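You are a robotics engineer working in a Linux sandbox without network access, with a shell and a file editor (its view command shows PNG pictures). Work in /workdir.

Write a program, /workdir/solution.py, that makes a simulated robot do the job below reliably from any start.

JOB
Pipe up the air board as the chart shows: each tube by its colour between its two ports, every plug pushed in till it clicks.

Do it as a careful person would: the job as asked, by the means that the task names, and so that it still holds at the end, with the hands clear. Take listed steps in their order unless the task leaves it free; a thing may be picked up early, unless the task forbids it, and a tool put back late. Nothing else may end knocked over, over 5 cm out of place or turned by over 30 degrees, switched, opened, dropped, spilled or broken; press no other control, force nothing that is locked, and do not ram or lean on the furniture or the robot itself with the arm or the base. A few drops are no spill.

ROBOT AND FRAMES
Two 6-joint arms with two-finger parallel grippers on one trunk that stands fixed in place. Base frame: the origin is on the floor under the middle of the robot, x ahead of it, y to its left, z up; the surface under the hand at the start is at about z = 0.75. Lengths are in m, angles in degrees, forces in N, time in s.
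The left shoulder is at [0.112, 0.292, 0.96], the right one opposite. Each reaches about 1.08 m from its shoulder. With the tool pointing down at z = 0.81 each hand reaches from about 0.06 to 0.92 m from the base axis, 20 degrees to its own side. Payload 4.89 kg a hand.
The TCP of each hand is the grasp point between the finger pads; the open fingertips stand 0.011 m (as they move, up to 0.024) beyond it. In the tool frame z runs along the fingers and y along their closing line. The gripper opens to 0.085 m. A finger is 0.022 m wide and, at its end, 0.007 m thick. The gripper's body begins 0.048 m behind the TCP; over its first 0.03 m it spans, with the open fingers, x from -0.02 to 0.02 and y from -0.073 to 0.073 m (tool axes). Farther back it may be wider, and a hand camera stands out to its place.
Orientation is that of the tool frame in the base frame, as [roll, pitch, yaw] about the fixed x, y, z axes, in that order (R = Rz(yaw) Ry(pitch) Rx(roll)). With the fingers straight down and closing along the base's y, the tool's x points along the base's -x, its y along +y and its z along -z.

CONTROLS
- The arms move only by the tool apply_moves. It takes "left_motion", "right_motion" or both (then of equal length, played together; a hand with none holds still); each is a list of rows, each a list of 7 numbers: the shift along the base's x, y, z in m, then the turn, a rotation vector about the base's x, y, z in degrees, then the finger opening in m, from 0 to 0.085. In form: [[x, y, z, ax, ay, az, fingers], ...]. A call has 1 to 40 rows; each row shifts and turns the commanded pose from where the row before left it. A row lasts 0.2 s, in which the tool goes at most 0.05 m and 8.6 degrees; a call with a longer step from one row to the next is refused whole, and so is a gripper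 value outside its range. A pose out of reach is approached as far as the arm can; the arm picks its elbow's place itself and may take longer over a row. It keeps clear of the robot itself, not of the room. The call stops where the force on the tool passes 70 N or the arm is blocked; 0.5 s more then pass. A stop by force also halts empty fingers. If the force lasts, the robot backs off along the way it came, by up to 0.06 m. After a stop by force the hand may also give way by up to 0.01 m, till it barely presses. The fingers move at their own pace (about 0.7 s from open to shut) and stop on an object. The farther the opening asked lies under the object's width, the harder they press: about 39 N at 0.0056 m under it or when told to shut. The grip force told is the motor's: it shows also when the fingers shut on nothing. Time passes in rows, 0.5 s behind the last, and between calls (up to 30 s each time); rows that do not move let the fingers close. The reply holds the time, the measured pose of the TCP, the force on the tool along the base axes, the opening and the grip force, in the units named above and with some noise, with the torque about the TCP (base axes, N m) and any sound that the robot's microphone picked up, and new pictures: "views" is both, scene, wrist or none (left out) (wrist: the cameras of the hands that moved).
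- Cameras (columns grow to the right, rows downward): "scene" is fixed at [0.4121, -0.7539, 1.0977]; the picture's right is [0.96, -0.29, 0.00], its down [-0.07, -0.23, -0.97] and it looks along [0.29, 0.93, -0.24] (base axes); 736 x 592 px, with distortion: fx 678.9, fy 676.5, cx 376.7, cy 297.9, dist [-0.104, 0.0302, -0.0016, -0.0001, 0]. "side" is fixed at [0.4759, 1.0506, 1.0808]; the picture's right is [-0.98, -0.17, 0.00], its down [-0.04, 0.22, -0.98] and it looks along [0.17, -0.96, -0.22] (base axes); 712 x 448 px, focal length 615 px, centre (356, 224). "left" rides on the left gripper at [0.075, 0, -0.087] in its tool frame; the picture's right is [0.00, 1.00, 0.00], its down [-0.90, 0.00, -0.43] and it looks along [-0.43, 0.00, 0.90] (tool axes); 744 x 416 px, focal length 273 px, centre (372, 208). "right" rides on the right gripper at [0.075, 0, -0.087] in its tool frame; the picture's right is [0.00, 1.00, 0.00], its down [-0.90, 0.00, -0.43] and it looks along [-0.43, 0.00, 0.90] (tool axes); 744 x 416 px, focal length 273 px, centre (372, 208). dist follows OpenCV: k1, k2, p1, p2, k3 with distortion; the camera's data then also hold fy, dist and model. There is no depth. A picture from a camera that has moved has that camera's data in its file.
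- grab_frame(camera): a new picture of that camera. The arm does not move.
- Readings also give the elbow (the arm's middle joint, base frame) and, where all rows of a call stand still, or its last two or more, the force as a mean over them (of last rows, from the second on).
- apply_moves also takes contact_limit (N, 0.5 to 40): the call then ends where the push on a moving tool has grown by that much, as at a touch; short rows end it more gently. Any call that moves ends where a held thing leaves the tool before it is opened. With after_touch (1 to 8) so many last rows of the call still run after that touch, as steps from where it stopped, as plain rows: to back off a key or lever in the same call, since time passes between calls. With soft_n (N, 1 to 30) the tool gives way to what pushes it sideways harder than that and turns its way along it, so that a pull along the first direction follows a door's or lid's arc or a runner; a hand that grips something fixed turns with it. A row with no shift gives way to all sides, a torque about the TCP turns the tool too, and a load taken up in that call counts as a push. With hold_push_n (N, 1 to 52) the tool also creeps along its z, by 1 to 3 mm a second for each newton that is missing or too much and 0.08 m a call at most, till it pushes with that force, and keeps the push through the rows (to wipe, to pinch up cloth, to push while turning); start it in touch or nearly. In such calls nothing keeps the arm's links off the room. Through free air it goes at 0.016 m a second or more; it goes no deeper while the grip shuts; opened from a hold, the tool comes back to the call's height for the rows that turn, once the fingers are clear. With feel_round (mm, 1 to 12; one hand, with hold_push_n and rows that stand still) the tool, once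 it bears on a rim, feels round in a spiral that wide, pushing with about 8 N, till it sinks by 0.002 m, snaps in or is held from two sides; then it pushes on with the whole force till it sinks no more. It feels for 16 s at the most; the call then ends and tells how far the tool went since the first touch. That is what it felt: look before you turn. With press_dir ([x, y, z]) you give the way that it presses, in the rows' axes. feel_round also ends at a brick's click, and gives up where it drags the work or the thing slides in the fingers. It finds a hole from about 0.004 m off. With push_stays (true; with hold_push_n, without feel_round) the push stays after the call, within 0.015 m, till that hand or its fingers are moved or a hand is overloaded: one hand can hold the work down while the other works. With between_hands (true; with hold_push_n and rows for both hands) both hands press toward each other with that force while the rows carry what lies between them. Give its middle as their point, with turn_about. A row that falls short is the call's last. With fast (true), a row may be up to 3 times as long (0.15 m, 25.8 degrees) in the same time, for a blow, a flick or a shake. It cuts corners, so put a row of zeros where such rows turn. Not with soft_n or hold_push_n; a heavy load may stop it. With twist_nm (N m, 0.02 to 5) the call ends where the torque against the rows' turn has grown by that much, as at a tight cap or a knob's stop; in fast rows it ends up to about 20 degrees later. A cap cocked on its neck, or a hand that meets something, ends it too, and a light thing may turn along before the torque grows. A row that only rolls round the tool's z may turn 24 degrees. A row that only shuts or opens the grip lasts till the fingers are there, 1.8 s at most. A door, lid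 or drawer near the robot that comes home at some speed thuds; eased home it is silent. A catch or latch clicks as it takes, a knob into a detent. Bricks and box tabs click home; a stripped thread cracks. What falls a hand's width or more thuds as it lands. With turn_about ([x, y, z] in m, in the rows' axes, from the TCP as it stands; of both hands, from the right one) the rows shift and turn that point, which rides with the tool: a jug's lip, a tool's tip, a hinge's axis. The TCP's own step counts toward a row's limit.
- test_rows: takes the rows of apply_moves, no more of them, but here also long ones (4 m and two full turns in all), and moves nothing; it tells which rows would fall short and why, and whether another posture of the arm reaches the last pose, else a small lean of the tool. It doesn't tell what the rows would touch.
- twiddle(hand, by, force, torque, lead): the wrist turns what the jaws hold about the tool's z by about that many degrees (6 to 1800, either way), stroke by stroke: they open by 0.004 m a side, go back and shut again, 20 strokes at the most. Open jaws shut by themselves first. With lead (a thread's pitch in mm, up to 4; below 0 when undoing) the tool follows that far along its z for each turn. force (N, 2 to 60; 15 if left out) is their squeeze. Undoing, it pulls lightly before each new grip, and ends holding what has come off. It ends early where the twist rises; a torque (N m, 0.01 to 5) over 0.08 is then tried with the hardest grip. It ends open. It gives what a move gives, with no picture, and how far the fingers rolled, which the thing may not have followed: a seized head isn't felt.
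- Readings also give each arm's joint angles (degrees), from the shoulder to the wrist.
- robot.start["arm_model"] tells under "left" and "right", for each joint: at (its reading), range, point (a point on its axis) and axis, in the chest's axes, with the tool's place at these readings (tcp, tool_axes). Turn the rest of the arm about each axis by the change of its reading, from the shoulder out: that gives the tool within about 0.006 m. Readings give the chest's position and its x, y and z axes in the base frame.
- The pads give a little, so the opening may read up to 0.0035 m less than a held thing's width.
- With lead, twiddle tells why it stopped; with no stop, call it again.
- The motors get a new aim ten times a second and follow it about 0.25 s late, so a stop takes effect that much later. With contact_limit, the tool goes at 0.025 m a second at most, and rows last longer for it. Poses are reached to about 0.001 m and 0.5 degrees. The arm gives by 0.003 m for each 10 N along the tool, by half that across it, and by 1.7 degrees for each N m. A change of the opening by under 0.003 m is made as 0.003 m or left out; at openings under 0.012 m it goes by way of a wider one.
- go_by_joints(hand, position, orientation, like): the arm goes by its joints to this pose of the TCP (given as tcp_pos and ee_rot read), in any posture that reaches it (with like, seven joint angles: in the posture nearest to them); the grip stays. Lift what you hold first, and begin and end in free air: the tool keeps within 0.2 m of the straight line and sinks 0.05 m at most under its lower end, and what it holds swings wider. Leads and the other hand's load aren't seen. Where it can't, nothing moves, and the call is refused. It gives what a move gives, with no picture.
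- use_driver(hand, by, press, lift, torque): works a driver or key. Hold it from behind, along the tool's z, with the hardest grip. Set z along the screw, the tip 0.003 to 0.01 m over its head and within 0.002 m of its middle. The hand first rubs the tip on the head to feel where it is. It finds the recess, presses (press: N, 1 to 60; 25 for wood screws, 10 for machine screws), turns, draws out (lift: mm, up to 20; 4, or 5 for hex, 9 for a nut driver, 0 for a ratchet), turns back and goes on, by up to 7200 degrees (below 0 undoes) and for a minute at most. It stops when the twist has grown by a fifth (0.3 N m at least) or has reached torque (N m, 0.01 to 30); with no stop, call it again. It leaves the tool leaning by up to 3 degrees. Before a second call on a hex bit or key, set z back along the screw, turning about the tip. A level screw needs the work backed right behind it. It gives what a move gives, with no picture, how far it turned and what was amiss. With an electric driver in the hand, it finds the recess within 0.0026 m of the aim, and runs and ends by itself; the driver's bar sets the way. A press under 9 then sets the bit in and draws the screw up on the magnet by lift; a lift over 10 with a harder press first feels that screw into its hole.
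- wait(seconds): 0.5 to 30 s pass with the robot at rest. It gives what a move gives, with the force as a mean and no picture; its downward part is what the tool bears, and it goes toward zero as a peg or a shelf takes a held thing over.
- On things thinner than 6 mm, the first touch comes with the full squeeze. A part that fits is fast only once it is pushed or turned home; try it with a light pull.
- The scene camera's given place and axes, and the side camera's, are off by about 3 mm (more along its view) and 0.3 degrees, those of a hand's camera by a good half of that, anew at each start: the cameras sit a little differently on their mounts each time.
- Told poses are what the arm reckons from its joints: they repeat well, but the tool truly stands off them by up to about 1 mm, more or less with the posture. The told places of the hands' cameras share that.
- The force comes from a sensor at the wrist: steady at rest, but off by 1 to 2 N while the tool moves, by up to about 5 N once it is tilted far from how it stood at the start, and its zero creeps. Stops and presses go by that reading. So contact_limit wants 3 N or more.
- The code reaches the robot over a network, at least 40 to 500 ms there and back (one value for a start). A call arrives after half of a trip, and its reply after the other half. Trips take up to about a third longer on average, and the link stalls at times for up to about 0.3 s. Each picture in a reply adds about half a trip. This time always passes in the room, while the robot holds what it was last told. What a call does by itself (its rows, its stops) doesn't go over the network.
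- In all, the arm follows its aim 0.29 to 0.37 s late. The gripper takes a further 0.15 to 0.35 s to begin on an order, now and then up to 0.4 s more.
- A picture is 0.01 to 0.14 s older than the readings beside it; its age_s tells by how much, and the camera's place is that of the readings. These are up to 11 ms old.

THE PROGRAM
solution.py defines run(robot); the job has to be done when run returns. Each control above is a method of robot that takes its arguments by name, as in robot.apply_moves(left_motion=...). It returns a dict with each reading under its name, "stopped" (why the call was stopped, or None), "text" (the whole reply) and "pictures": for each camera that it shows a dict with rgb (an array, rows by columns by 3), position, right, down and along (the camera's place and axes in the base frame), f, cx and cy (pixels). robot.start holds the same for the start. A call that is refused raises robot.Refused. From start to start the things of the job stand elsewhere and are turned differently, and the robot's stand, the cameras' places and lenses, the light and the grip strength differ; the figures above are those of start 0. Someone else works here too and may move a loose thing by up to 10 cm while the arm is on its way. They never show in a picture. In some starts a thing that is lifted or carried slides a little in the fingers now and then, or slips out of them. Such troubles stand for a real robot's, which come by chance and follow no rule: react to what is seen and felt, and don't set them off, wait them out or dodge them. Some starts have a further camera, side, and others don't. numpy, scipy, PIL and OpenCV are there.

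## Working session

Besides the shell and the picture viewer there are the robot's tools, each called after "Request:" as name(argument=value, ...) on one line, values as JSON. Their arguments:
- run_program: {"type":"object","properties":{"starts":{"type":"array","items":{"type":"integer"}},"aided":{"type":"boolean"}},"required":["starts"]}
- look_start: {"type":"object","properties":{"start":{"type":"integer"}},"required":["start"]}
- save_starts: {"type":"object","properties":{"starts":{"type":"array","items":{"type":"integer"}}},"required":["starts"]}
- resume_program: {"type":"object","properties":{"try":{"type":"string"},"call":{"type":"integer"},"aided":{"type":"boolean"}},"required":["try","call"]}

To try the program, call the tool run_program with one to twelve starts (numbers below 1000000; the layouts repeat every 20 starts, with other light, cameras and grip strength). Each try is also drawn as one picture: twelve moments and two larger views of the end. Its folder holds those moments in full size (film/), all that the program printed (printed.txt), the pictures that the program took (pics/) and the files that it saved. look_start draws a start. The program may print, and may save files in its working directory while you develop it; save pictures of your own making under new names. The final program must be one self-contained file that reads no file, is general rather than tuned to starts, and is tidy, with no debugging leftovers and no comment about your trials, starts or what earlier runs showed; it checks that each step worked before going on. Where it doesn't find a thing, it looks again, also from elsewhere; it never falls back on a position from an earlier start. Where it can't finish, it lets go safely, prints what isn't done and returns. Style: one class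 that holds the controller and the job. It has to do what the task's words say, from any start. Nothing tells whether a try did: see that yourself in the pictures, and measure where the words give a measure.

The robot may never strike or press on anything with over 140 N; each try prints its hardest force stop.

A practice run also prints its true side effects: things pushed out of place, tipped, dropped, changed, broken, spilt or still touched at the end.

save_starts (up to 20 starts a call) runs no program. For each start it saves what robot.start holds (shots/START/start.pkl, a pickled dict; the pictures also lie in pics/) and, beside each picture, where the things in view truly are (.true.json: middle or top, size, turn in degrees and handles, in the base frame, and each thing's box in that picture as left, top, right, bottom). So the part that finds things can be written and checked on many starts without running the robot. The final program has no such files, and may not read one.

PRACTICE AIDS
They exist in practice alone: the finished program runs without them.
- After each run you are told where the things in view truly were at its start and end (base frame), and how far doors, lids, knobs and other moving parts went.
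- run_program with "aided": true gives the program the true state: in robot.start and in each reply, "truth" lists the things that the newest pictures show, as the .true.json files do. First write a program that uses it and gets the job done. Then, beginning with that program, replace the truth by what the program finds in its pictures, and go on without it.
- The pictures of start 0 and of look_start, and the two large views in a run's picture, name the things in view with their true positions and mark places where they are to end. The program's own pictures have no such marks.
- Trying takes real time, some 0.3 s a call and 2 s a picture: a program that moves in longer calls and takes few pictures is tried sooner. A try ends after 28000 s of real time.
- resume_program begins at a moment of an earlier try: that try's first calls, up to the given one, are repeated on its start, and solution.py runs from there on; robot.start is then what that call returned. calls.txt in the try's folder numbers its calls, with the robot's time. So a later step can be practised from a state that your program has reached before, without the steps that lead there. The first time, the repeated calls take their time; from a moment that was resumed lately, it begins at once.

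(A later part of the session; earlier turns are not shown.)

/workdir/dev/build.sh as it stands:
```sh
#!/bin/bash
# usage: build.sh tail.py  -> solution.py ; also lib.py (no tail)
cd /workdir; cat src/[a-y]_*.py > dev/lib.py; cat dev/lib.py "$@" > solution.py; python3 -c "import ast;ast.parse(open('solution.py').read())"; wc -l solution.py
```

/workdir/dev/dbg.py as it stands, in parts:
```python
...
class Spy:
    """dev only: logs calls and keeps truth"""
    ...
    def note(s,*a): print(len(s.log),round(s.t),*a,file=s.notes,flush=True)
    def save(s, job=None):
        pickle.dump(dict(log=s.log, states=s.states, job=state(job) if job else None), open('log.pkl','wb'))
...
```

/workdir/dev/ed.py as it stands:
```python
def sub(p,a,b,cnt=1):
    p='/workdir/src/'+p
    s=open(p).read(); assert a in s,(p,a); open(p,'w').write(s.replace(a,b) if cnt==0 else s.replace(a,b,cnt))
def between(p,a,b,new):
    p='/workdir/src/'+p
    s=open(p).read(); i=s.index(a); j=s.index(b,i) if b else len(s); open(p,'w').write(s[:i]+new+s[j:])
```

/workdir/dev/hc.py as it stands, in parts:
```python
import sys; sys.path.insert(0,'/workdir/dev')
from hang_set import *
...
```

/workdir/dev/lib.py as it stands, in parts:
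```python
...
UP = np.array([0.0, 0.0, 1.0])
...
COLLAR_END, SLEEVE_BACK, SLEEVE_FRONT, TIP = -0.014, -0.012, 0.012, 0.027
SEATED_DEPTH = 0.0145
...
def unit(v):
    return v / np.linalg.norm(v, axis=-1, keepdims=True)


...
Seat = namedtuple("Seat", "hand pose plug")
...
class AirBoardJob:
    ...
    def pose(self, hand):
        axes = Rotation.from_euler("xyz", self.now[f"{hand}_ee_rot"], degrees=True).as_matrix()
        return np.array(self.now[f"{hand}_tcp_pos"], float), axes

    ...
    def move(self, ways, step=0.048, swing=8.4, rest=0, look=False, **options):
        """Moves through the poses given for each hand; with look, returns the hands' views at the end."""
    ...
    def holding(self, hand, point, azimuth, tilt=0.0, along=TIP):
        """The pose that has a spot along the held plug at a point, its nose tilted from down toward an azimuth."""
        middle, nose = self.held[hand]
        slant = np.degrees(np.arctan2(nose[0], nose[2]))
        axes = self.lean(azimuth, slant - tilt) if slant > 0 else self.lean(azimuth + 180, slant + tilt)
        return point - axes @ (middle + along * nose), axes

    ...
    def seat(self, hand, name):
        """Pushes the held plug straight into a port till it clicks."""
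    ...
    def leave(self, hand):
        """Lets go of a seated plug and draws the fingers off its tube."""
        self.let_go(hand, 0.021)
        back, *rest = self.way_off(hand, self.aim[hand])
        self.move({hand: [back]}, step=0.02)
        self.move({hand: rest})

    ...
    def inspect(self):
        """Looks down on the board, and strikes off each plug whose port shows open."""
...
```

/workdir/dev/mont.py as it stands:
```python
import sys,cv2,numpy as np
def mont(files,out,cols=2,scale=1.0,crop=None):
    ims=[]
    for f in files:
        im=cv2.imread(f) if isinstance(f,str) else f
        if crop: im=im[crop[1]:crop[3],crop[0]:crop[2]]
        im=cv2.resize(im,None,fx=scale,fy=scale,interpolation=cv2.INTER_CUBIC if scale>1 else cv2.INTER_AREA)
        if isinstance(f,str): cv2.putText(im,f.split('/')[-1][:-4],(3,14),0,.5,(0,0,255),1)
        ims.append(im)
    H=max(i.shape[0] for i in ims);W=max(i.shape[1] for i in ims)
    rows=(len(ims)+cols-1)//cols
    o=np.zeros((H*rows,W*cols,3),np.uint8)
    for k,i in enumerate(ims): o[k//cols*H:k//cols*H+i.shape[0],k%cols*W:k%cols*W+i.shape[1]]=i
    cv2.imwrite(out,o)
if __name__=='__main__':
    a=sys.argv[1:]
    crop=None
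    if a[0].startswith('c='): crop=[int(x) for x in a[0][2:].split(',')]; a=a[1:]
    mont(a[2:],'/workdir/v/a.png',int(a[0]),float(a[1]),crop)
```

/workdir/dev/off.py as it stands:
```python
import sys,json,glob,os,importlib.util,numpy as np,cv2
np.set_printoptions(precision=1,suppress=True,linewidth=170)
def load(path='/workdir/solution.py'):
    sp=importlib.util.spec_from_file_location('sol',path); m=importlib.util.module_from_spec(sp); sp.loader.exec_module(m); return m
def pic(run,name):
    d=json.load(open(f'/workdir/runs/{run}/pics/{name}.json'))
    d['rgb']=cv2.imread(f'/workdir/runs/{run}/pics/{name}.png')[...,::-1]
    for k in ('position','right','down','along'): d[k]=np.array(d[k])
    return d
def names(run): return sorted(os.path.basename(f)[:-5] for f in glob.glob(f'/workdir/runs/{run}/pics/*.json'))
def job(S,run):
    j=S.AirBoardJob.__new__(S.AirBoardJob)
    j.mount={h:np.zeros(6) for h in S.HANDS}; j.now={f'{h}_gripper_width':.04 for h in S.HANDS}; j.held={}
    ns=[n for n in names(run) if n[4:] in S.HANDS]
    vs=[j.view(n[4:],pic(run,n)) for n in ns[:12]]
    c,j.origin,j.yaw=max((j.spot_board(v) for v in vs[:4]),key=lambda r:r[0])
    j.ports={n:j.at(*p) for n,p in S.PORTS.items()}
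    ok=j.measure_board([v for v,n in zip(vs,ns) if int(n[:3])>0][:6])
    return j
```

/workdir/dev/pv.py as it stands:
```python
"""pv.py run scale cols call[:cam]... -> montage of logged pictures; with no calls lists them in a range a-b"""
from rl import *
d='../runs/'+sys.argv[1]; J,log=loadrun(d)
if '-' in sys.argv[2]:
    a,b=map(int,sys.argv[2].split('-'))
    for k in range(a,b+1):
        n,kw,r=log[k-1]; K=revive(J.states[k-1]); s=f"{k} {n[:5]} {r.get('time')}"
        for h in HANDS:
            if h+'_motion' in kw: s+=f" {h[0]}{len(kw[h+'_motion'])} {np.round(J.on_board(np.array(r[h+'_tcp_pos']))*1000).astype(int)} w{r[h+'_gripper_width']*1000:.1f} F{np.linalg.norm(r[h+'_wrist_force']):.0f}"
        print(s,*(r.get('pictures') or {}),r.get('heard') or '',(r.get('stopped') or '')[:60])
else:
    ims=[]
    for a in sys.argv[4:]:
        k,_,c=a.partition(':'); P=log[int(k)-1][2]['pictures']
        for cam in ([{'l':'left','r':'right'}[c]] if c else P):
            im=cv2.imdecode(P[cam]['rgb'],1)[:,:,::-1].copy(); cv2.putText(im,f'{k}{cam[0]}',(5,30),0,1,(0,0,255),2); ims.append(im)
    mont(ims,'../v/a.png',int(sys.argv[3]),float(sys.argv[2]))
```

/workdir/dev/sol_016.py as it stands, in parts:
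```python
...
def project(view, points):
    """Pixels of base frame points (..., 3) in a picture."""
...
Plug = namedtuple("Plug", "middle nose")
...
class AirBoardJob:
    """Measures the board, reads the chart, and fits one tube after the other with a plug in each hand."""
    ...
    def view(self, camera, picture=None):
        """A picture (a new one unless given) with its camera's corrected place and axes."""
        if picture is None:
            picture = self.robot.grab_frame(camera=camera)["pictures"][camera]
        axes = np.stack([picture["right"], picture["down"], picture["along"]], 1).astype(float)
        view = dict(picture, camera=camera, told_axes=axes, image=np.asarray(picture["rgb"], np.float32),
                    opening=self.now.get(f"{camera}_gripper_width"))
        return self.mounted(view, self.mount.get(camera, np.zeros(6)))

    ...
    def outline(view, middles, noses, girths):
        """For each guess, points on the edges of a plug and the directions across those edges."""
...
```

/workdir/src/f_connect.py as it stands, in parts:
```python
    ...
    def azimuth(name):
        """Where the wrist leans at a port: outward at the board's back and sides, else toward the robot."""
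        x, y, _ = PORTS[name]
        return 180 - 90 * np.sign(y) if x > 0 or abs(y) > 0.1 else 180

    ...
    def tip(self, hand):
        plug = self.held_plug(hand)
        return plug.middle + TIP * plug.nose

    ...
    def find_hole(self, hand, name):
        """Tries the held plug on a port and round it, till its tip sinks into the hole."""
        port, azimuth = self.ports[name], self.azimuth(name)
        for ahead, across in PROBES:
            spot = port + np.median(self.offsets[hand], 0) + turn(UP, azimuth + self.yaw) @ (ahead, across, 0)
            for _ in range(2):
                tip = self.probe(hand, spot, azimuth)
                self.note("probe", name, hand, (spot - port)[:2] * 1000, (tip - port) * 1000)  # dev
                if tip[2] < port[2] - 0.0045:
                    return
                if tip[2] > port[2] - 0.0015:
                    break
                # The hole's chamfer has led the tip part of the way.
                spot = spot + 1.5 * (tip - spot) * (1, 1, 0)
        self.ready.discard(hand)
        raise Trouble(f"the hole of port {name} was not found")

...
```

```bash
cd /workdir && cat dev/dbg.py | head -60; cd dev; python3 pv.py ../runs/017_start46 268-306 2>/dev/null | cut -c1-200 || python3 pv.py 017_start46 268-306 | cut -c1-200
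```

```text
import pickle, copy, time as _time
def plain(v):
    if isinstance(v, tuple): return tuple(plain(x) for x in v)
    if isinstance(v, dict): return {k: plain(x) for k, x in v.items()}
    if isinstance(v, list): return [plain(x) for x in v]
    return v
def state(job): return copy.deepcopy({k: plain(v) for k, v in vars(job).items() if not callable(v) and k not in ('robot', 'now', 'sounds')})
class Spy:
    """dev only: logs calls and keeps truth"""
    def __init__(s, robot): s._r=robot; s.start=robot.start; s.Refused=robot.Refused; s.log=[]; s.states=[]; s.job=None; s.truth=robot.start.get('truth'); s.t=robot.start.get('time',0); s.notes=open('notes.txt','w')
    def __getattr__(s, n):
        f=getattr(s._r,n)
        def g(**kw):
            s.states.append(state(s.job) if s.job else None)
            r=f(**kw)
            if 'truth' in r: s.truth=r['truth']
            s.t=r.get('time',s.t)
            q={k:v for k,v in r.items() if k!='text'}
            if q.get('pictures'): q['pictures']={c:dict(p,rgb=cv2.imencode('.png',np.asarray(p['rgb']))[1]) for c,p in q['pictures'].items()}
            s.log.append((n,kw,q))
            if r.get('heard') and 'snap' not in str(r['heard']): s.note('HEARD',r['heard'])
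            if r.get('stopped') and 'contact_limit' not in kw: s.note('STOPPED',r['stopped'])
            return r
        return g
    def note(s,*a): print(len(s.log),round(s.t),*a,file=s.notes,flush=True)
    def save(s, job=None):
        pickle.dump(dict(log=s.log, states=s.states, job=state(job) if job else None), open('log.pkl','wb'))
def plugs_truth(spy, colour):
    return [t for t in spy.truth or [] if t['name']==colour+' tube plug']
np.set_printoptions(precision=2, suppress=True, linewidth=200)
268 apply 590.6 l2 [-253  114  159] w40.0 F1 left  
269 apply 594.9 l11 [-284  118  166] w40.0 F1 left  
270 apply 598.4 l7 [-268  123  164] w40.0 F2 left  
271 apply 601.5 l4 [-268   98   94] w40.0 F2  
272 apply 603.0 l1 [-268   98   94] w12.1 F1  
273 apply 605.2 l7 [-271   92  219] w12.1 F2 r7 [-270  -85  109] w11.5 F4  
274 apply 606.9 r1 [-270  -85  109] w40.0 F3  
275 apply 608.1 r2 [-270 -134  159] w39.7 F4  
276 apply 610.5 r8 [-253  -97  164] w39.7 F2 right  
277 apply 613.0 r2 [-253  -97  164] w39.7 F2 right  
278 apply 617.2 r11 [-291  -94  161] w39.7 F1 right  
279 apply 620.8 r7 [-272 -101  164] w39.7 F1 right  
280 apply 623.5 r4 [-272  -75   95] w39.7 F2  
281 apply 625.2 r1 [-272  -75   96] w12.1 F2  
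282 apply 629.8 l18 [-25 -54 117] w12.1 F2 r18 [ -67 -224  135] w12.1 F2  
283 apply 631.2 l3 [-24 -56  95] w12.1 F2  
284 apply 632.5 l2 [-24 -55  89] w12.1 F1  
285 apply 635.3 l10 [-24 -56  76] w12.1 F6  
286 apply 638.3 l11 [-24 -56  69] w12.1 F22 snap 
287 apply 639.8 l3 [-24 -56  69] w12.1 F6  
288 apply 641.6 l1 [-24 -55  69] w20.8 F2  
289 apply 643.2 l4 [-62 -56 133] w20.8 F1  
290 apply 646.2 l10 [-110  260  240] w20.8 F2  
291 apply 649.1 r10 [-124  -17  137] w12.1 F2  
292 apply 650.5 r3 [-123  -19  103] w12.1 F2  
293 apply 651.8 r2 [-123  -18   96] w12.1 F3  
294 apply 654.2 r10 [-123  -18   92] w12.1 F3  stopped in row 9 (right hand): the force on the tool changed
295 apply 655.5 r2 [-125  -18  104] w11.5 F2  
296 apply 656.8 r2 [-124  -18   97] w11.5 F1  
297 apply 659.1 r10 [-126  -17   92] w11.5 F3  stopped in row 8 (right hand): the force on the tool changed
298 apply 660.4 r2 [-120  -18  104] w11.5 F2  
299 apply 661.6 r2 [-121  -18   96] w11.5 F3  
300 apply 664.5 r10 [-121  -18   87] w11.5 F11  
301 apply 665.7 r2 [-121  -18   99] w11.5 F2  
302 apply 666.8 r1 [-119  -18   97] w11.5 F2  
303 apply 669.9 r10 [-120  -18   88] w11.5 F2  stopped in row 10 (right hand): the force on the tool change
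304 apply 671.1 r2 [-123  -21  104] w11.5 F2  
305 apply 672.3 r2 [-125  -19   97] w11.5 F3  
306 apply 674.9 r10 [-124  -20   92] w11.5 F3  stopped in row 9 (right hand): the force on the tool changed
```

```bash
cd /workdir && cat > solution.py <<'EOF'
def run(robot):
    for c in ("right", "left", "scene"):
        robot.grab_frame(camera=c)
EOF
```

```text
(no output)
```

Request:
resume_program(try="runs/017_start46", call=293)

```text
start 46: the program ran to its end; ended at 653 s after 3 calls; force stops 0; side effects: air black a is still touched; picture: runs/018_start46/film.png
truly, at the start (base frame, m): red air tube middle [0.625, 0.163, 0.763]; red tube plug middle [0.479, 0.163, 0.765], turned -90.0 degrees; red tube plug middle [0.771, 0.163, 0.765], turned -90.0 degrees; yellow air tube middle [0.625, -0.323, 0.763]; yellow tube plug middle [0.479, -0.323, 0.765], turned -90.0 degrees; yellow tube plug middle [0.771, -0.323, 0.765], turned -90.0 degrees; blue air tube middle [0.625, -0.243, 0.763]; blue tube plug middle [0.479, -0.243, 0.765], turned -90.0 degrees; blue tube plug middle [0.771, -0.243, 0.765], turned -90.0 degrees; blue air tube middle [0.625, 0.243, 0.763]; blue tube plug middle [0.479, 0.243, 0.765], turned -90.0 degrees; blue tube plug middle [0.771, 0.243, 0.765], turned -90.0 degrees; blue air tube middle [0.625, 0.283, 0.763]; blue tube plug middle [0.479, 0.283, 0.765], turned -90.0 degrees; blue tube plug middle [0.771, 0.283, 0.765], turned -90.0 degrees; black air tube middle [0.625, -0.283, 0.763]
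truly, at the end (base frame, m): red air tube middle [0.625, 0.163, 0.763]; red tube plug middle [0.48, 0.163, 0.765], turned -90.0 degrees; red tube plug middle [0.771, 0.163, 0.765], turned -90.0 degrees; yellow air tube middle [0.625, -0.323, 0.763]; yellow tube plug middle [0.48, -0.323, 0.765], turned -90.0 degrees; yellow tube plug middle [0.77, -0.323, 0.765], turned -90.0 degrees; blue air tube middle [0.658, 0.062, 0.892]; blue tube plug middle [0.61, 0.049, 0.809], turned -70.0 degrees; blue tube plug middle [0.71, 0.08, 0.825], turned 23.0 degrees; blue air tube middle [0.66, -0.089, 0.883]; blue tube plug middle [0.61, -0.019, 0.809], turned -69.0 degrees; blue tube plug middle [0.71, -0.16, 0.825], turned -157.0 degrees; blue air tube middle [0.564, -0.004, 0.887]; blue tube plug middle [0.51, -0.023, 0.816], turned -68.0 degrees; blue tube plug middle [0.61, 0.015, 0.809], turned 113.0 degrees; black air tube middle [0.667, -0.016, 0.887]
```

Request:
resume_program(try="runs/017_start46", call=281)

```text
start 46: the program ran to its end; ended at 626 s after 3 calls; force stops 0; side effects: air black a is still touched; air black b is still touched; picture: runs/019_start46/film.png
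truly, at the start (base frame, m): red air tube middle [0.625, 0.163, 0.763]; red tube plug middle [0.479, 0.163, 0.765], turned -90.0 degrees; red tube plug middle [0.771, 0.163, 0.765], turned -90.0 degrees; yellow air tube middle [0.625, -0.323, 0.763]; yellow tube plug middle [0.479, -0.323, 0.765], turned -90.0 degrees; yellow tube plug middle [0.771, -0.323, 0.765], turned -90.0 degrees; blue air tube middle [0.625, -0.243, 0.763]; blue tube plug middle [0.479, -0.243, 0.765], turned -90.0 degrees; blue tube plug middle [0.771, -0.243, 0.765], turned -90.0 degrees; blue air tube middle [0.625, 0.243, 0.763]; blue tube plug middle [0.479, 0.243, 0.765], turned -90.0 degrees; blue tube plug middle [0.771, 0.243, 0.765], turned -90.0 degrees; blue air tube middle [0.625, 0.283, 0.763]; blue tube plug middle [0.479, 0.283, 0.765], turned -90.0 degrees; blue tube plug middle [0.771, 0.283, 0.765], turned -90.0 degrees; black air tube middle [0.625, -0.283, 0.763]
truly, at the end (base frame, m): red air tube middle [0.625, 0.163, 0.763]; red tube plug middle [0.48, 0.163, 0.765], turned -90.0 degrees; red tube plug middle [0.771, 0.163, 0.765], turned -90.0 degrees; yellow air tube middle [0.625, -0.323, 0.763]; yellow tube plug middle [0.479, -0.323, 0.765], turned -90.0 degrees; yellow tube plug middle [0.77, -0.323, 0.765], turned -90.0 degrees; blue air tube middle [0.658, 0.062, 0.892]; blue tube plug middle [0.61, 0.049, 0.809], turned -70.0 degrees; blue tube plug middle [0.71, 0.08, 0.825], turned 23.0 degrees; blue air tube middle [0.658, -0.09, 0.883]; blue tube plug middle [0.61, -0.019, 0.809], turned -69.0 degrees; blue tube plug middle [0.71, -0.16, 0.825], turned -157.0 degrees; blue air tube middle [0.564, -0.004, 0.887]; blue tube plug middle [0.51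, -0.023, 0.816], turned -68.0 degrees; blue tube plug middle [0.61, 0.015, 0.809], turned 113.0 degrees; black air tube middle [0.666, -0.016, 0.887]
```

```bash
cd /workdir && cp dev/sol_016.py solution.py; ls runs/018_start46/pics runs/019_start46/pics; python3 - <<'EOF'
import sys,pickle; sys.path.insert(0,'/workdir/dev')
from off import *
from mont import mont
S=load(); L=pickle.load(open('/workdir/runs/017_start46/log.pkl','rb')); st=L['states'][293]
print(st['held'])
ims=[]
for run in ('019_start46','018_start46'):
  for h in ('right','left'):
    n=[x for x in names(run) if x[4:]==h][-1]
    if h not in L['states'][283]['held'] or (run[2]=='8' and h=='left'): continue
    p=pic(run,n); j=S.AirBoardJob.__new__(S.AirBoardJob); j.mount=st['mount']; j.now={}
    v=j.view(h,p); A=v['told_axes']; C=np.array([[0,1,0],[-.9029,0,-.43],[-.43,0,.9029]]).T; T=A@C.T; tcp=p['position']-T@np.array([.075,0,-.087])
    m,nz=L['states'][283]['held'][h]; plug=S.Plug(tcp+T@m,T@nz); k=8
    im=cv2.resize(p['rgb'][190:290,342:402,::-1].copy(),None,fx=k,fy=k,interpolation=cv2.INTER_CUBIC)
    pts,_=j.outline(v,plug.middle[None],plug.nose[None],np.array([[-.0003]]))
    for q in S.project(v,pts).reshape(-1,2): cv2.circle(im,(int((q[0]-342+.5)*k),int((q[1]-190+.5)*k)),2,(0,0,255),-1)
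    cv2.putText(im,run+h,(3,14),0,.5,(0,0,255),1); ims.append(im)
mont(ims,'/workdir/v/a.png',3,.8)
EOF
```

```text
runs/018_start46/pics:
343_right.json
343_right.png
344_left.json
344_left.png
345_scene.json
345_scene.png

runs/019_start46/pics:
330_right.json
330_right.png
331_left.json
331_left.png
332_scene.json
332_scene.png
{'right': (array([-0., -0.,  0.]), array([ 0.5, -0. ,  0.9]))}
```

View /workdir/v/a.png

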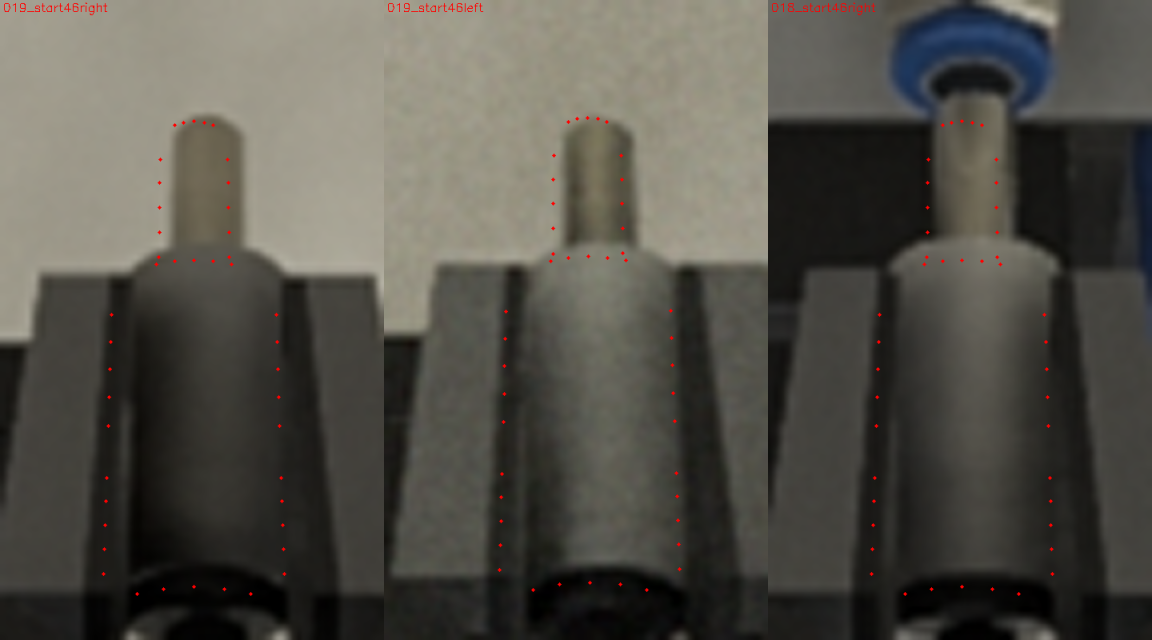

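```bash
cd /workdir && cat dev/rl.py; ls dev; python3 - <<'EOF'
import pickle,numpy as np
np.set_printoptions(precision=2,suppress=True,linewidth=200)
L=pickle.load(open('/workdir/runs/017_start46/log.pkl','rb'))
for i in list(range(292,304))+[323,369,370,371]:
    n,kw,q=L['log'][i]; print(i+1,np.array(q['right_tcp_pos'])*1000,q['right_ee_rot'],q['right_wrist_force'],q['right_ft_torque'],q['right_gripper_width'],q['right_grasp_force'],(q['stopped'] or '')[:90])
EOF
```

```text
import sys,pickle,json,time; sys.path.insert(0,'/workdir/dev')
from lib import *
from mont import mont
np.set_printoptions(precision=4, suppress=True, linewidth=200)
def revive(st):
    J=AirBoardJob.__new__(AirBoardJob); vars(J).update(st); J.now={}; J.held={h:Plug(*p) for h,p in J.held.items()}; return J
def loadrun(d):
    L=pickle.load(open(d+'/log.pkl','rb')); J=revive(L['job']); J.states=L.get('states'); return J,L['log']
def getview(J,r,cam):
    p=r['pictures'][cam]
    if p['rgb'].ndim<3: p=dict(p,rgb=cv2.imdecode(p['rgb'],1))
    return dict(J.view(cam,p),opening=r.get(cam+'_gripper_width',.04))
def views(J,log,cam):
    return [(k+1,getview(J,r,cam),r) for k,(n,kw,r) in enumerate(log) if cam in (r.get('pictures') or {})]
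def atcall(J,log,k):
    """job state just after call k (1-based), with its reply"""
    K=revive(J.states[k-1]); K.now=log[k-1][2]; return K,log[k-1][2]
ALL=('stem','front','back','tube','tip','shoulder','collar')
def draw(J,v,p,parts=ALL,z=5,hw=(32,55)):
    c=project(v,p.middle+p.nose*.004); x0,y0=int(c[0])-hw[0],int(c[1])-hw[1]
    M=np.array([[z,0,-x0*z],[0,z,-y0*z]],float)
    im=cv2.warpAffine(v['rgb'][:,:,::-1].copy(),M,(2*hw[0]*z,2*hw[1]*z),flags=cv2.INTER_CUBIC)
    for q in project(v,J.outline(v,p.middle[None],p.nose[None],np.zeros((1,1)),parts)[0]).reshape(-1,2):
        cv2.circle(im,(int(round((q[0]-x0)*z)),int(round((q[1]-y0)*z))),1,(255,0,255),-1)
    return im
base.py
build.sh
cam.py
dbg.py
e1.py
e2.py
e3.py
e4.py
e5.py
e6.py
e7.py
e8.py
e9.py
ed.py
final.sh
hang_cands.pkl
hang_cands.py
hang_rows.pkl
hang_set.pkl
hang_set.py
hc.py
kin.py
lib.py
mont.py
off.py
pick_reg.py
pv.py
rl.py
sn.py
sol_009.py
sol_013.py
sol_014.py
sol_016.py
t1.py
t10.py
t11.py
t12.py
t13.py
t14.py
t15.py
t16.py
t17.py
t18.py
t2.py
t3.py
t4.py
t5.py
t6.py
t7.py
t8.py
t9.py
293 [502.1 -57.2 855.6] [-180.0, 30.0, 179.8] [0.1, -2.5, 1.1] [0.3, 0.12, 0.18] 0.0121 22.8 
294 [502.  -57.5 851. ] [179.9, 30.1, -179.9] [1.3, -1.4, 1.8] [0.2, 0.2, 0.14] 0.0121 23.2 stopped in row 9 (right hand): the force on the tool changed by as much as was asked; the 
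295 [499.9 -57.9 863. ] [-179.7, 29.5, -179.7] [1.0, -1.4, 1.0] [0.15, 0.24, 0.09] 0.0115 22.9 
296 [500.9 -57.1 855.8] [179.7, 29.6, 179.5] [0.2, -1.3, 0.7] [0.14, 0.12, 0.1] 0.0115 22.6 
297 [499.6 -56.8 851.4] [-179.9, 30.0, -179.9] [0.8, -1.6, 2.0] [0.18, 0.16, 0.11] 0.0115 22.9 stopped in row 8 (right hand): the force on the tool changed by as much as was asked; the 
298 [505.1 -57.9 862.9] [180.0, 29.5, 180.0] [0.7, -1.4, 0.6] [0.14, 0.16, 0.11] 0.0115 22.9 
299 [504.1 -57.7 855.7] [-179.9, 30.1, -180.0] [1.5, -2.3, 1.4] [0.25, 0.35, 0.17] 0.0115 22.8 
300 [504.7 -57.5 846.5] [179.9, 30.3, 179.8] [2.3, -3.6, 10.4] [0.13, 0.03, 0.12] 0.0115 22.5 
301 [504.1 -57.3 858. ] [-179.8, 29.1, -179.5] [0.5, -1.7, 0.6] [0.2, 0.14, 0.1] 0.0115 22.6 
302 [505.9 -57.7 855.9] [179.7, 29.8, 179.7] [0.7, -2.0, 1.1] [0.23, 0.22, 0.14] 0.0115 22.6 
303 [505.2 -57.4 846.8] [-179.8, 29.8, -179.7] [1.4, -1.2, -0.3] [0.21, 0.11, 0.12] 0.0115 22.9 stopped in row 10 (right hand): the force on the tool changed by as much as was asked; the
304 [502.6 -60.1 862.8] [180.0, 29.8, 179.7] [0.6, -1.5, 0.7] [0.16, 0.16, 0.1] 0.0115 23.0 
324 [504.5 -57.3 846.4] [180.0, 30.2, -179.9] [0.1, -3.9, 10.3] [0.17, 0.14, 0.14] 0.0121 22.8 
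370 [502.5 -57.4 843.8] [-179.9, 30.4, -179.7] [1.4, -2.2, 5.7] [0.15, 0.21, 0.11] 0.0124 22.5 
371 [502.  -57.3 837.2] [-180.0, 31.0, -179.8] [-0.9, -5.7, 24.9] [0.18, 0.19, 0.19] 0.0124 22.9 
372 [501.9 -57.3 837.2] [-180.0, 31.1, -179.9] [1.2, -3.0, 6.9] [0.26, 0.24, 0.19] 0.0124 22.8 
```

```bash
cd /workdir && cat > dev/mkres.py <<'EOF'
"""mkres.py RUN CALL body.py -> solution.py that revives the job as it was after CALL and runs body(J, spy)"""
import sys,pickle,base64,subprocess
L=pickle.load(open(f'/workdir/runs/{sys.argv[1]}/log.pkl','rb')); st=L['states'][int(sys.argv[2])]
open('/tmp/tail.py','w').write(open(sys.argv[3]).read()+f'''
def run(robot):
    import base64
    spy=Spy(robot); J=AirBoardJob(spy); spy.job=J; J.note=lambda *a:(spy.note(*a),print(*a))
    vars(J).update(pickle.loads(base64.b64decode({base64.b64encode(pickle.dumps(st))!r})))
    J.held={{h:Plug(*p) for h,p in J.held.items()}}; J.seated={{n:Seat(s[0],s[1],Plug(*s[2])) for n,s in J.seated.items()}}
    try: body(J,spy)
    except Trouble as t: print('TROUBLE',t)
    finally: spy.save(J)
''')
subprocess.run(['/workdir/dev/build.sh','dev/dbg.py','/tmp/tail.py'])
EOF
cat > /tmp/body.py <<'EOF'
def body(J,spy):
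    J.aim['right']=J.pose('right')
    J.find_hole=lambda *a:None
    J.seat('right','B'); J.view('right'); J.leave('right'); J.inspect(); print(list(J.seated))
EOF
python3 dev/mkres.py 017_start46 300 /tmp/body.py
```

```text
1076 solution.py
```

Request:
resume_program(try="runs/017_start46", call=300)

```text
start 46: the program ran to its end; ended at 682 s after 9 calls; force stops 0; side effects: none; picture: runs/020_start46/film.png
truly, at the start (base frame, m): red air tube middle [0.625, 0.163, 0.763]; red tube plug middle [0.479, 0.163, 0.765], turned -90.0 degrees; red tube plug middle [0.771, 0.163, 0.765], turned -90.0 degrees; yellow air tube middle [0.625, -0.323, 0.763]; yellow tube plug middle [0.479, -0.323, 0.765], turned -90.0 degrees; yellow tube plug middle [0.771, -0.323, 0.765], turned -90.0 degrees; blue air tube middle [0.625, -0.243, 0.763]; blue tube plug middle [0.479, -0.243, 0.765], turned -90.0 degrees; blue tube plug middle [0.771, -0.243, 0.765], turned -90.0 degrees; blue air tube middle [0.625, 0.243, 0.763]; blue tube plug middle [0.479, 0.243, 0.765], turned -90.0 degrees; blue tube plug middle [0.771, 0.243, 0.765], turned -90.0 degrees; blue air tube middle [0.625, 0.283, 0.763]; blue tube plug middle [0.479, 0.283, 0.765], turned -90.0 degrees; blue tube plug middle [0.771, 0.283, 0.765], turned -90.0 degrees; black air tube middle [0.625, -0.283, 0.763]
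truly, at the end (base frame, m): red air tube middle [0.625, 0.163, 0.763]; red tube plug middle [0.48, 0.163, 0.765], turned -90.0 degrees; red tube plug middle [0.771, 0.163, 0.765], turned -90.0 degrees; yellow air tube middle [0.625, -0.323, 0.763]; yellow tube plug middle [0.479, -0.323, 0.765], turned -90.0 degrees; yellow tube plug middle [0.771, -0.323, 0.765], turned -90.0 degrees; blue air tube middle [0.658, 0.062, 0.892]; blue tube plug middle [0.61, 0.049, 0.809], turned -71.0 degrees; blue tube plug middle [0.71, 0.08, 0.825], turned 23.0 degrees; blue air tube middle [0.66, -0.089, 0.883]; blue tube plug middle [0.61, -0.019, 0.809], turned -69.0 degrees; blue tube plug middle [0.71, -0.16, 0.825], turned -157.0 degrees; blue air tube middle [0.563, -0.004, 0.887]; blue tube plug middle [0.51, -0.023, 0.816], turned -68.0 degrees; blue tube plug middle [0.61, 0.015, 0.809], turned 113.0 degrees; black air tube middle [0.667, -0.016, 0.887]
push 24 [  2.47  -0.51 -16.55] [-2. -6. 28.] snap
inspect P:0.94/0.93 A*:0.50/0.45 B*:0.65/0.43 X:0.77/0.95 S:0.95/0.92 T:0.88/0.95 1*:0.58/0.42 2*:0.58/0.43 3*:0.52/0.41 4*:0.25/0.42 5*:0.39/0.44 6*:0.41/0.52 C*:0.39/0.41 D*:0.36/0.44 E*:0.40/0.14 F*:0.44/0.42
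['D', '4', 'E', '6', 'C', '1', 'F', '3', '2', 'A', '5', 'B']
```

```bash
cd /workdir && cat > /tmp/ed6.py <<'EOF'
import sys; sys.path.insert(0,'/workdir/dev')
from ed import sub, between
sub('f_connect.py','''        port, azimuth = self.ports[name], self.azimuth(name)
        for ahead''','''        port, azimuth = self.ports[name], self.azimuth(name)
        rim = port[2]
        for ahead''')
sub('f_connect.py','''                if tip[2] < port[2] - 0.0045:
                    return
                if tip[2] > port[2] - 0.0015:
''','''                rim = max(rim, tip[2])
                if tip[2] < rim - 0.0035:
                    return
                if tip[2] > rim - 0.0015:
''')
EOF
python3 /tmp/ed6.py; sed -n '/def probe/,/def way_off/p' src/f_connect.py; grep -h probe runs/01[0-3]_*/notes.txt runs/009_*/notes.txt | python3 -c "
import sys,re,numpy as np
z=np.array([float(l.replace(']',' ').split()[-1]) for l in sys.stdin])
print(len(z)); print(np.sort(z[z>-6.2]))"
```

```text
    def probe(self, hand, spot, azimuth):
        """Lowers the held plug's tip on a spot till it touches, making up on the way for what the arm lags."""
        place, axes = self.aim[hand] = self.pose(hand)
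        self.move({hand: [(place + 0.005 * UP, axes), self.holding(hand, spot + 0.012 * UP, azimuth)]}, step=0.02)
        for height, options in ((0.005, dict(step=0.004)), (-0.009, dict(step=0.0015, contact_limit=12))):
            self.aim[hand] = self.pose(hand)
            self.move({hand: [self.holding(hand, spot + height * UP, azimuth)]}, **options)
        return self.tip(hand)

    def find_hole(self, hand, name):
        """Tries the held plug on a port and round it, till its tip sinks into the hole."""
        port, azimuth = self.ports[name], self.azimuth(name)
        rim = port[2]
        for ahead, across in PROBES:
            spot = port + np.median(self.offsets[hand], 0) + turn(UP, azimuth + self.yaw) @ (ahead, across, 0)
            for _ in range(2):
                tip = self.probe(hand, spot, azimuth)
                self.note("probe", name, hand, (spot - port)[:2] * 1000, (tip - port) * 1000)  # dev
                rim = max(rim, tip[2])
                if tip[2] < rim - 0.0035:
                    return
                if tip[2] > rim - 0.0015:
                    break
                # The hole's chamfer has led the tip part of the way.
                spot = spot + 1.5 * (tip - spot) * (1, 1, 0)
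        self.ready.discard(hand)
        raise Trouble(f"the hole of port {name} was not found")

    def seat(self, hand, name):
        """Pushes the held plug straight into a port till it clicks."""
        self.find_hole(hand, name)
        port = self.ports[name]
        offset = (self.tip(hand) - port) * (1, 1, 0)
        for force in (24, 32, 40):
            aim = port + offset - (SEATED_DEPTH + 0.0004 * force) * UP
            reply = self.move({hand: [self.holding(hand, aim, self.azimuth(name))]}, step=0.0015, contact_limit=force)
            self.note("push", force, (self.tip(hand) - port) * 1000, np.round(reply[f"{hand}_wrist_force"]), reply.get("heard"))  # dev
            if "snap" in str(reply.get("heard")):
                break
        else:
            self.ready.discard(hand)
            raise Trouble(f"the plug did not click into port {name}")
        if not reply["stopped"]:
            place, axes = self.pose(hand)
            self.move({hand: [(place - 0.0015 * UP, axes)]}, step=0.003)
        self.offsets[hand].append(offset)
        pose = self.holding(hand, port + offset - SEATED_DEPTH * UP, self.azimuth(name))
        self.seated[name] = Seat(hand, pose, self.held[hand])

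    def way_off(self, hand, pose):Traceback (most recent call last):
  File "<string>", line 3, in <module>
    z=np.array([float(l.replace(']',' ').split()[-1]) for l in sys.stdin])
                ~~~~~^^^^^^^^^^^^^^^^^^^^^^^^^^^^^^^^
ValueError: could not convert string to float: 'False'
```

```bash
cd /workdir && grep -h " probe " runs/01[0-3]_*/notes.txt runs/017_*/notes.txt | python3 -c "
import sys,re,numpy as np
np.set_printoptions(linewidth=200)
z=[]
for l in sys.stdin:
    try: z.append(float(l.replace(']',' ').split()[-1]))
    except: pass
z=np.array(z)
print(len(z)); print(np.sort(z[z>-6.2]))"; grep -h " push " runs/01[0-3]_*/notes.txt runs/017_*/notes.txt | awk '{print $4,$NF}' | sort | uniq -c; grep -h " push " runs/01[0-3]_*/notes.txt runs/017_*/notes.txt | grep -v snap | head -20
```

```text
484
[-6.19 -6.17 -6.16 -6.13 -6.12 -6.11 -6.05 -6.05 -6.05 -6.04 -6.02 -6.01 -6.   -5.96 -5.95 -5.92 -5.91 -5.89 -5.87 -5.86 -5.83 -5.83 -5.83 -5.83 -5.82 -5.78 -5.77 -5.76 -5.72 -5.69 -5.69 -5.67 -5.67
 -5.63 -5.6  -5.59 -5.58 -5.56 -5.54 -5.53 -5.51 -5.51 -5.49 -5.42 -5.36 -5.35 -5.33 -5.3  -5.28 -4.89 -4.66 -4.35 -4.23 -4.05 -4.01 -3.32 -3.31 -3.3  -3.04 -2.84 -2.61 -2.55 -2.4  -2.4  -2.39 -2.27
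 -2.26 -2.18 -2.11 -1.96 -1.92 -1.83 -1.73 -1.69 -1.69 -1.66 -1.62 -1.59 -1.58 -1.57 -1.54 -1.48 -1.47 -1.42 -1.4  -1.35 -1.35 -1.33 -1.25 -1.23 -1.17 -1.17 -1.16 -1.15 -1.08 -1.07 -1.03 -0.97 -0.91
 -0.9  -0.88 -0.87 -0.87 -0.87 -0.83 -0.8  -0.77 -0.76 -0.76 -0.74 -0.73 -0.71 -0.71 -0.7  -0.69 -0.69 -0.69 -0.69 -0.68 -0.63 -0.61 -0.59 -0.58 -0.51 -0.45 -0.38 -0.38 -0.35 -0.31 -0.27 -0.27 -0.25
 -0.25 -0.19 -0.17 -0.17 -0.17 -0.07 -0.03 -0.02  0.09  0.09  0.09  0.18  0.24  0.29  0.32  0.36  0.4   0.4   0.42  0.54  0.62  0.64  0.69  0.7   0.9   0.92  0.99  1.03  1.03]
      8 24 None
    369 24 snap
      5 32 None
      3 32 snap
      1 40 None
      4 40 snap
129 300 push 24 [ 0.82  1.13 -7.7 ] [ 1. -1.  1.] None
130 304 push 32 [ 0.78  1.   -8.31] [-0. -1.  3.] None
50 106 push 24 [ 1.61  0.17 -8.96] [-0. -1.  0.] None
51 109 push 32 [  1.49   0.27 -10.8 ] [-1. -2.  0.] None
237 489 push 24 [  1.51   0.81 -10.21] [2. 1. 1.] None
238 492 push 32 [  1.58   0.65 -11.49] [-6. -7. 30.] None
51 102 push 24 [ 2.16 -0.05 -9.54] [-2. -0. -1.] None
52 105 push 32 [  2.16   0.08 -10.64] [-1. -0. -3.] None
470 984 push 24 [  0.19   0.2  -11.63] [ 1. -1. -3.] None
226 476 push 24 [ -0.04   0.43 -12.  ] [-0. -1. -1.] None
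227 479 push 32 [  0.75   0.49 -16.49] [-2. -4. 22.] None
228 480 push 40 [  0.99   0.48 -16.86] [-3. -5. 28.] None
86 182 push 24 [ 0.8  -0.44 -9.59] [-1.  2.  4.] None
295 593 push 24 [  2.37   0.41 -11.81] [-5.  6. 26.] None
```

```bash
cd /workdir && for f in runs/01[0-3]_*/notes.txt runs/017_*/notes.txt; do grep -E " (probe|push|NOTE fault|TROUBLE|HEARD)" $f | grep -B2 -A2 -E "push.*None" | sed "s#^#${f:5:11} #" | cut -c1-110; done
```

```text
010_start2/ 125 292 probe C left [ 0.58  1.2  -2.11]
010_start2/ 128 297 probe C left [ 0.89  1.36 -4.05]
010_start2/ 129 300 push 24 [ 0.82  1.13 -7.7 ] [ 1. -1.  1.] None
010_start2/ 130 304 push 32 [ 0.78  1.   -8.31] [-0. -1.  3.] None
010_start2/ 131 308 push 40 [  0.84  -0.21 -15.03] [-2. -1. 32.] snap
010_start2/ 139 324 probe 1 right [ 0.78  0.05 -5.77]
010_start4/ 46 98 probe 4 right [-2.3  -0.26  0.4 ]
010_start4/ 49 102 probe 4 right [ 1.73  0.04 -6.31]
010_start4/ 50 106 push 24 [ 1.61  0.17 -8.96] [-0. -1.  0.] None
010_start4/ 51 109 push 32 [  1.49   0.27 -10.8 ] [-1. -2.  0.] None
010_start4/ 52 112 push 40 [  1.31   0.27 -13.46] [2. 0. 1.] snap
010_start4/ 87 184 probe E right [-0.12  0.54 -2.4 ]
010_start4/ --
010_start4/ 200 412 push 24 [  0.73   0.25 -15.41] [-3.  2. 18.] snap
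010_start4/ 236 486 probe 2 right [ 1.53  0.66 -6.66]
010_start4/ 237 489 push 24 [  1.51   0.81 -10.21] [2. 1. 1.] None
010_start4/ 238 492 push 32 [  1.58   0.65 -11.49] [-6. -7. 30.] None
010_start4/ 239 494 push 40 [  1.51   0.65 -13.61] [-5. -8. 31.] snap
010_start4/ 247 510 probe A left [ 0.53  0.23 -7.88]
010_start6/ 47 94 probe 4 right [-2.29 -0.16  0.09]
010_start6/ 50 99 probe 4 right [ 2.34  0.24 -6.43]
010_start6/ 51 102 push 24 [ 2.16 -0.05 -9.54] [-2. -0. -1.] None
010_start6/ 52 105 push 32 [  2.16   0.08 -10.64] [-1. -0. -3.] None
010_start6/ 53 108 push 40 [  2.09   0.23 -13.65] [ 0. -1. -0.] snap
010_start6/ 87 175 probe E right [ 1.16 -0.31 -1.69]
011_start21 466 976 NOTE fault pull
011_start21 469 981 probe B right [-0.78  0.5 ] [ 0.28  0.28 -6.98]
011_start21 470 984 push 24 [  0.19   0.2  -11.63] [ 1. -1. -3.] None
011_start21 471 987 push 32 [  0.32   0.54 -14.45] [ 1. -1. -0.] snap
011_start21 472 990 HEARD pop
011_start22 217 459 push 24 [  0.59  -0.09 -13.94] [-5.  1. 22.] snap
011_start22 225 473 probe 1 right [0.11 0.09] [-0.34 -0.04 -8.6 ]
011_start22 226 476 push 24 [ -0.04   0.43 -12.  ] [-0. -1. -1.] None
011_start22 227 479 push 32 [  0.75   0.49 -16.49] [-2. -4. 22.] None
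011_start22 228 480 push 40 [  0.99   0.48 -16.86] [-3. -5. 28.] None
011_start22 228 480 TROUBLE the plug did not click into port 1
011_start22 236 497 HEARD pop
013_start26 46 100 push 24 [  1.13   0.7  -14.44] [-6. -2. 23.] snap
013_start26 85 179 probe E right [0.52 0.35] [ 0.44 -0.74 -7.29]
013_start26 86 182 push 24 [ 0.8  -0.44 -9.59] [-1.  2.  4.] None
013_start26 87 185 push 32 [  0.59   0.48 -14.95] [-7.  2. 29.] snap
013_start26 95 199 probe 6 left [ 0.45 -0.48] [ 0.77  0.74 -6.77]
017_start35 291 585 probe 5 left [-2.01  0.35] [-2.29  0.25 -0.02]
017_start35 294 590 probe 5 left [1.99 0.35] [ 2.58  0.53 -7.31]
017_start35 295 593 push 24 [  2.37   0.41 -11.81] [-5.  6. 26.] None
017_start35 296 594 push 32 [  2.57   0.24 -14.11] [-7.  5. 30.] snap
017_start35 304 610 probe B right [-0.08 -0.02] [ 0.04 -0.16 -7.3 ]
```

```bash
cd /workdir && python3 - <<'EOF'
import pickle,numpy as np
np.set_printoptions(precision=4,suppress=True,linewidth=200)
for r,c in (('010_start6',50),('010_start4',49),('010_start2',128)):
    L=pickle.load(open(f'/workdir/runs/{r}/log.pkl','rb')); st=L['states'][c]; print(r,list(st),st['held'],st['offsets'],L['log'][c][2]['right_grasp_force'],L['log'][c][2]['left_grasp_force'])
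EOF
cat > /tmp/body.py <<'EOF'
def body(J,spy):
    hand,name='right','4'
    J.aim[hand]=J.pose(hand); port=J.ports[name]
    offset=(J.tip(hand)-port)*(1,1,0); J.view(hand)
    for force in (24,32,40):
        aim = port + offset - (SEATED_DEPTH + 0.0004 * force) * UP
        r=J.move({hand:[J.holding(hand,aim,J.azimuth(name))]},step=.0015,contact_limit=force,soft_n=3)
        print(force,(J.tip(hand)-port)*1000,r[hand+'_ee_rot'],r[hand+'_wrist_force'],r.get('heard'),r['stopped'])
        if 'snap' in str(r.get('heard')): break
    J.view(hand)
EOF
sed -i 's/J.seated={{n:Seat(s\[0\],s\[1\],Plug(\*s\[2\])) for n,s in J.seated.items()}}/J.seated={{n:Seat(s[0],s[1],Plug(*s[2])) for n,s in J.seated.items()}} if isinstance(J.seated,dict) else {{}}/' dev/mkres.py; python3 dev/mkres.py 010_start6 50 /tmp/body.py
```

```text
010_start6 ['aim', 'jaws', 'mount', 'origin', 'yaw', 'ports', 'held', 'ready', 'anchor', 'offsets'] {'right': (array([-0.0007, -0.    ,  0.0158]), array([0.5023, 0.    , 0.8647]))} {'left': [array([0., 0., 0.]), array([-0.0002, -0.0001, -0.    ])], 'right': [array([0., 0., 0.])]} 38.6 0.1
010_start4 ['aim', 'jaws', 'mount', 'origin', 'yaw', 'ports', 'held', 'ready', 'anchor', 'offsets'] {'right': (array([ 0.0003, -0.    ,  0.015 ]), array([0.4946, 0.    , 0.8691]))} {'left': [array([0., 0., 0.]), array([-0.0005, -0.0008, -0.    ])], 'right': [array([0., 0., 0.])]} 38.4 0.0
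010_start2 ['aim', 'jaws', 'mount', 'origin', 'yaw', 'ports', 'held', 'ready', 'anchor', 'offsets'] {'left': (array([-0.0005,  0.    ,  0.0145]), array([0.4924, 0.    , 0.8704])), 'right': (array([ 0.0011, -0.    ,  0.0162]), array([ 0.4989, -0.    ,  0.8667]))} {'left': [array([0., 0., 0.]), array([ 0.0008,  0.0003, -0.    ]), array([ 0.0002, -0.    , -0.    ])], 'right': [array([0., 0., 0.]), array([ 0.0004, -0.    , -0.    ]), array([ 0.0006, -0.001 , -0.    ])]} 39.6 39.6
1084 solution.py
```

Request:
resume_program(try="runs/010_start6", call=50)

```text
start 6: the program ran to its end; ended at 105 s after 4 calls; force stops 0; side effects: air black a is still touched; picture: runs/021_start6/film.png
truly, at the start (base frame, m): red air tube middle [0.625, 0.163, 0.763]; red tube plug middle [0.479, 0.163, 0.765], turned -90.0 degrees; red tube plug middle [0.771, 0.163, 0.765], turned -90.0 degrees; yellow air tube middle [0.625, -0.323, 0.763]; yellow tube plug middle [0.479, -0.323, 0.765], turned -90.0 degrees; yellow tube plug middle [0.771, -0.323, 0.765], turned -90.0 degrees; blue air tube middle [0.625, -0.243, 0.763]; blue tube plug middle [0.479, -0.243, 0.765], turned -90.0 degrees; blue tube plug middle [0.771, -0.243, 0.765], turned -90.0 degrees; blue air tube middle [0.625, 0.243, 0.763]; blue tube plug middle [0.479, 0.243, 0.765], turned -90.0 degrees; blue tube plug middle [0.771, 0.243, 0.765], turned -90.0 degrees; blue air tube middle [0.625, 0.283, 0.763]; blue tube plug middle [0.479, 0.283, 0.765], turned -90.0 degrees; blue tube plug middle [0.771, 0.283, 0.765], turned -90.0 degrees; black air tube middle [0.625, -0.283, 0.763]
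truly, at the end (base frame, m): red air tube middle [0.625, 0.163, 0.763]; red tube plug middle [0.48, 0.163, 0.765], turned -90.0 degrees; red tube plug middle [0.771, 0.163, 0.765], turned -90.0 degrees; yellow air tube middle [0.625, -0.323, 0.763]; yellow tube plug middle [0.48, -0.323, 0.765], turned -90.0 degrees; yellow tube plug middle [0.771, -0.323, 0.765], turned -90.0 degrees; blue air tube middle [0.625, -0.243, 0.763]; blue tube plug middle [0.48, -0.243, 0.765], turned -90.0 degrees; blue tube plug middle [0.771, -0.243, 0.765], turned -90.0 degrees; blue air tube middle [0.625, 0.243, 0.763]; blue tube plug middle [0.48, 0.243, 0.765], turned -90.0 degrees; blue tube plug middle [0.771, 0.243, 0.765], turned -90.0 degrees; blue air tube middle [0.625, 0.283, 0.763]; blue tube plug middle [0.48, 0.283, 0.765], turned -90.0 degrees; blue tube plug middle [0.771, 0.283, 0.765], turned -90.0 degrees; black air tube middle [0.661, -0.014, 0.888]
24 [ 2.15  0.19 -9.07] [179.6, 31.2, 179.3] [-2.2, -0.5, -0.3] None stopped in row 12 (right hand): the force on the tool changed by as much as was asked; the commanded pose now lies on the row's line, as far along as the tool got
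32 [  2.39   0.08 -13.67] [179.1, 32.4, 179.1] [-4.0, -0.2, 27.0] snap None
```

```bash
cd /workdir && cat > /tmp/body.py <<'EOF'
def body(J,spy):
    hand,name='right','4'
    J.aim[hand]=J.pose(hand); port=J.ports[name]
    tip=J.tip(hand); miss=(tip-port-np.median(J.offsets[hand],0))*(1,1,0)
    middle,nose=J.held[hand]; axes=J.pose(hand)[1]
    J.held[hand]=Plug(middle,unit((TIP*nose-miss@axes)*(1,0,1)))
    tip=J.tip(hand); print('miss',miss*1000,'tip',(tip-port)*1000)
    r=J.move({hand:[J.holding(hand,tip,J.azimuth(name))]},step=.0015,swing=3); print(r[hand+'_ee_rot'],r[hand+'_wrist_force'],r[hand+'_ft_torque'])
    offset=(tip-port)*(1,1,0)
    for force in (24,32,40):
        aim = port + offset - (SEATED_DEPTH + 0.0004 * force) * UP
        r=J.move({hand:[J.holding(hand,aim,J.azimuth(name))]},step=.0015,contact_limit=force)
        print(force,(J.tip(hand)-port)*1000,r[hand+'_ee_rot'],r[hand+'_wrist_force'],r.get('heard'),(r['stopped'] or '')[:20])
        if 'snap' in str(r.get('heard')): break
EOF
python3 dev/mkres.py 010_start6 50 /tmp/body.py
```

```text
1088 solution.py
```

Request:
resume_program(try="runs/010_start6", call=50)

```text
start 6: the program ran to its end; ended at 103 s after 2 calls; force stops 0; side effects: air black a is still touched; picture: runs/022_start6/film.png
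truly, at the start (base frame, m): red air tube middle [0.625, 0.163, 0.763]; red tube plug middle [0.479, 0.163, 0.765], turned -90.0 degrees; red tube plug middle [0.771, 0.163, 0.765], turned -90.0 degrees; yellow air tube middle [0.625, -0.323, 0.763]; yellow tube plug middle [0.479, -0.323, 0.765], turned -90.0 degrees; yellow tube plug middle [0.771, -0.323, 0.765], turned -90.0 degrees; blue air tube middle [0.625, -0.243, 0.763]; blue tube plug middle [0.479, -0.243, 0.765], turned -90.0 degrees; blue tube plug middle [0.771, -0.243, 0.765], turned -90.0 degrees; blue air tube middle [0.625, 0.243, 0.763]; blue tube plug middle [0.479, 0.243, 0.765], turned -90.0 degrees; blue tube plug middle [0.771, 0.243, 0.765], turned -90.0 degrees; blue air tube middle [0.625, 0.283, 0.763]; blue tube plug middle [0.479, 0.283, 0.765], turned -90.0 degrees; blue tube plug middle [0.771, 0.283, 0.765], turned -90.0 degrees; black air tube middle [0.625, -0.283, 0.763]
truly, at the end (base frame, m): red air tube middle [0.625, 0.163, 0.763]; red tube plug middle [0.48, 0.163, 0.765], turned -90.0 degrees; red tube plug middle [0.771, 0.163, 0.765], turned -90.0 degrees; yellow air tube middle [0.625, -0.323, 0.763]; yellow tube plug middle [0.48, -0.323, 0.765], turned -90.0 degrees; yellow tube plug middle [0.771, -0.323, 0.765], turned -90.0 degrees; blue air tube middle [0.625, -0.243, 0.763]; blue tube plug middle [0.48, -0.243, 0.765], turned -90.0 degrees; blue tube plug middle [0.771, -0.243, 0.765], turned -90.0 degrees; blue air tube middle [0.625, 0.243, 0.763]; blue tube plug middle [0.48, 0.243, 0.765], turned -90.0 degrees; blue tube plug middle [0.771, 0.243, 0.765], turned -90.0 degrees; blue air tube middle [0.625, 0.283, 0.763]; blue tube plug middle [0.48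, 0.283, 0.765], turned -90.0 degrees; blue tube plug middle [0.771, 0.283, 0.765], turned -90.0 degrees; black air tube middle [0.659, -0.014, 0.888]
miss [ 2.14  0.34 -0.  ] tip [ 0.01  0.33 -6.45]
[179.8, 34.8, 179.6] [2.4, -0.7, -2.3] [-0.01, -0.23, 0.06]
24 [  0.49   0.09 -13.83] [179.8, 35.2, 179.6] [-2.8, -3.8, 18.1] snap
```

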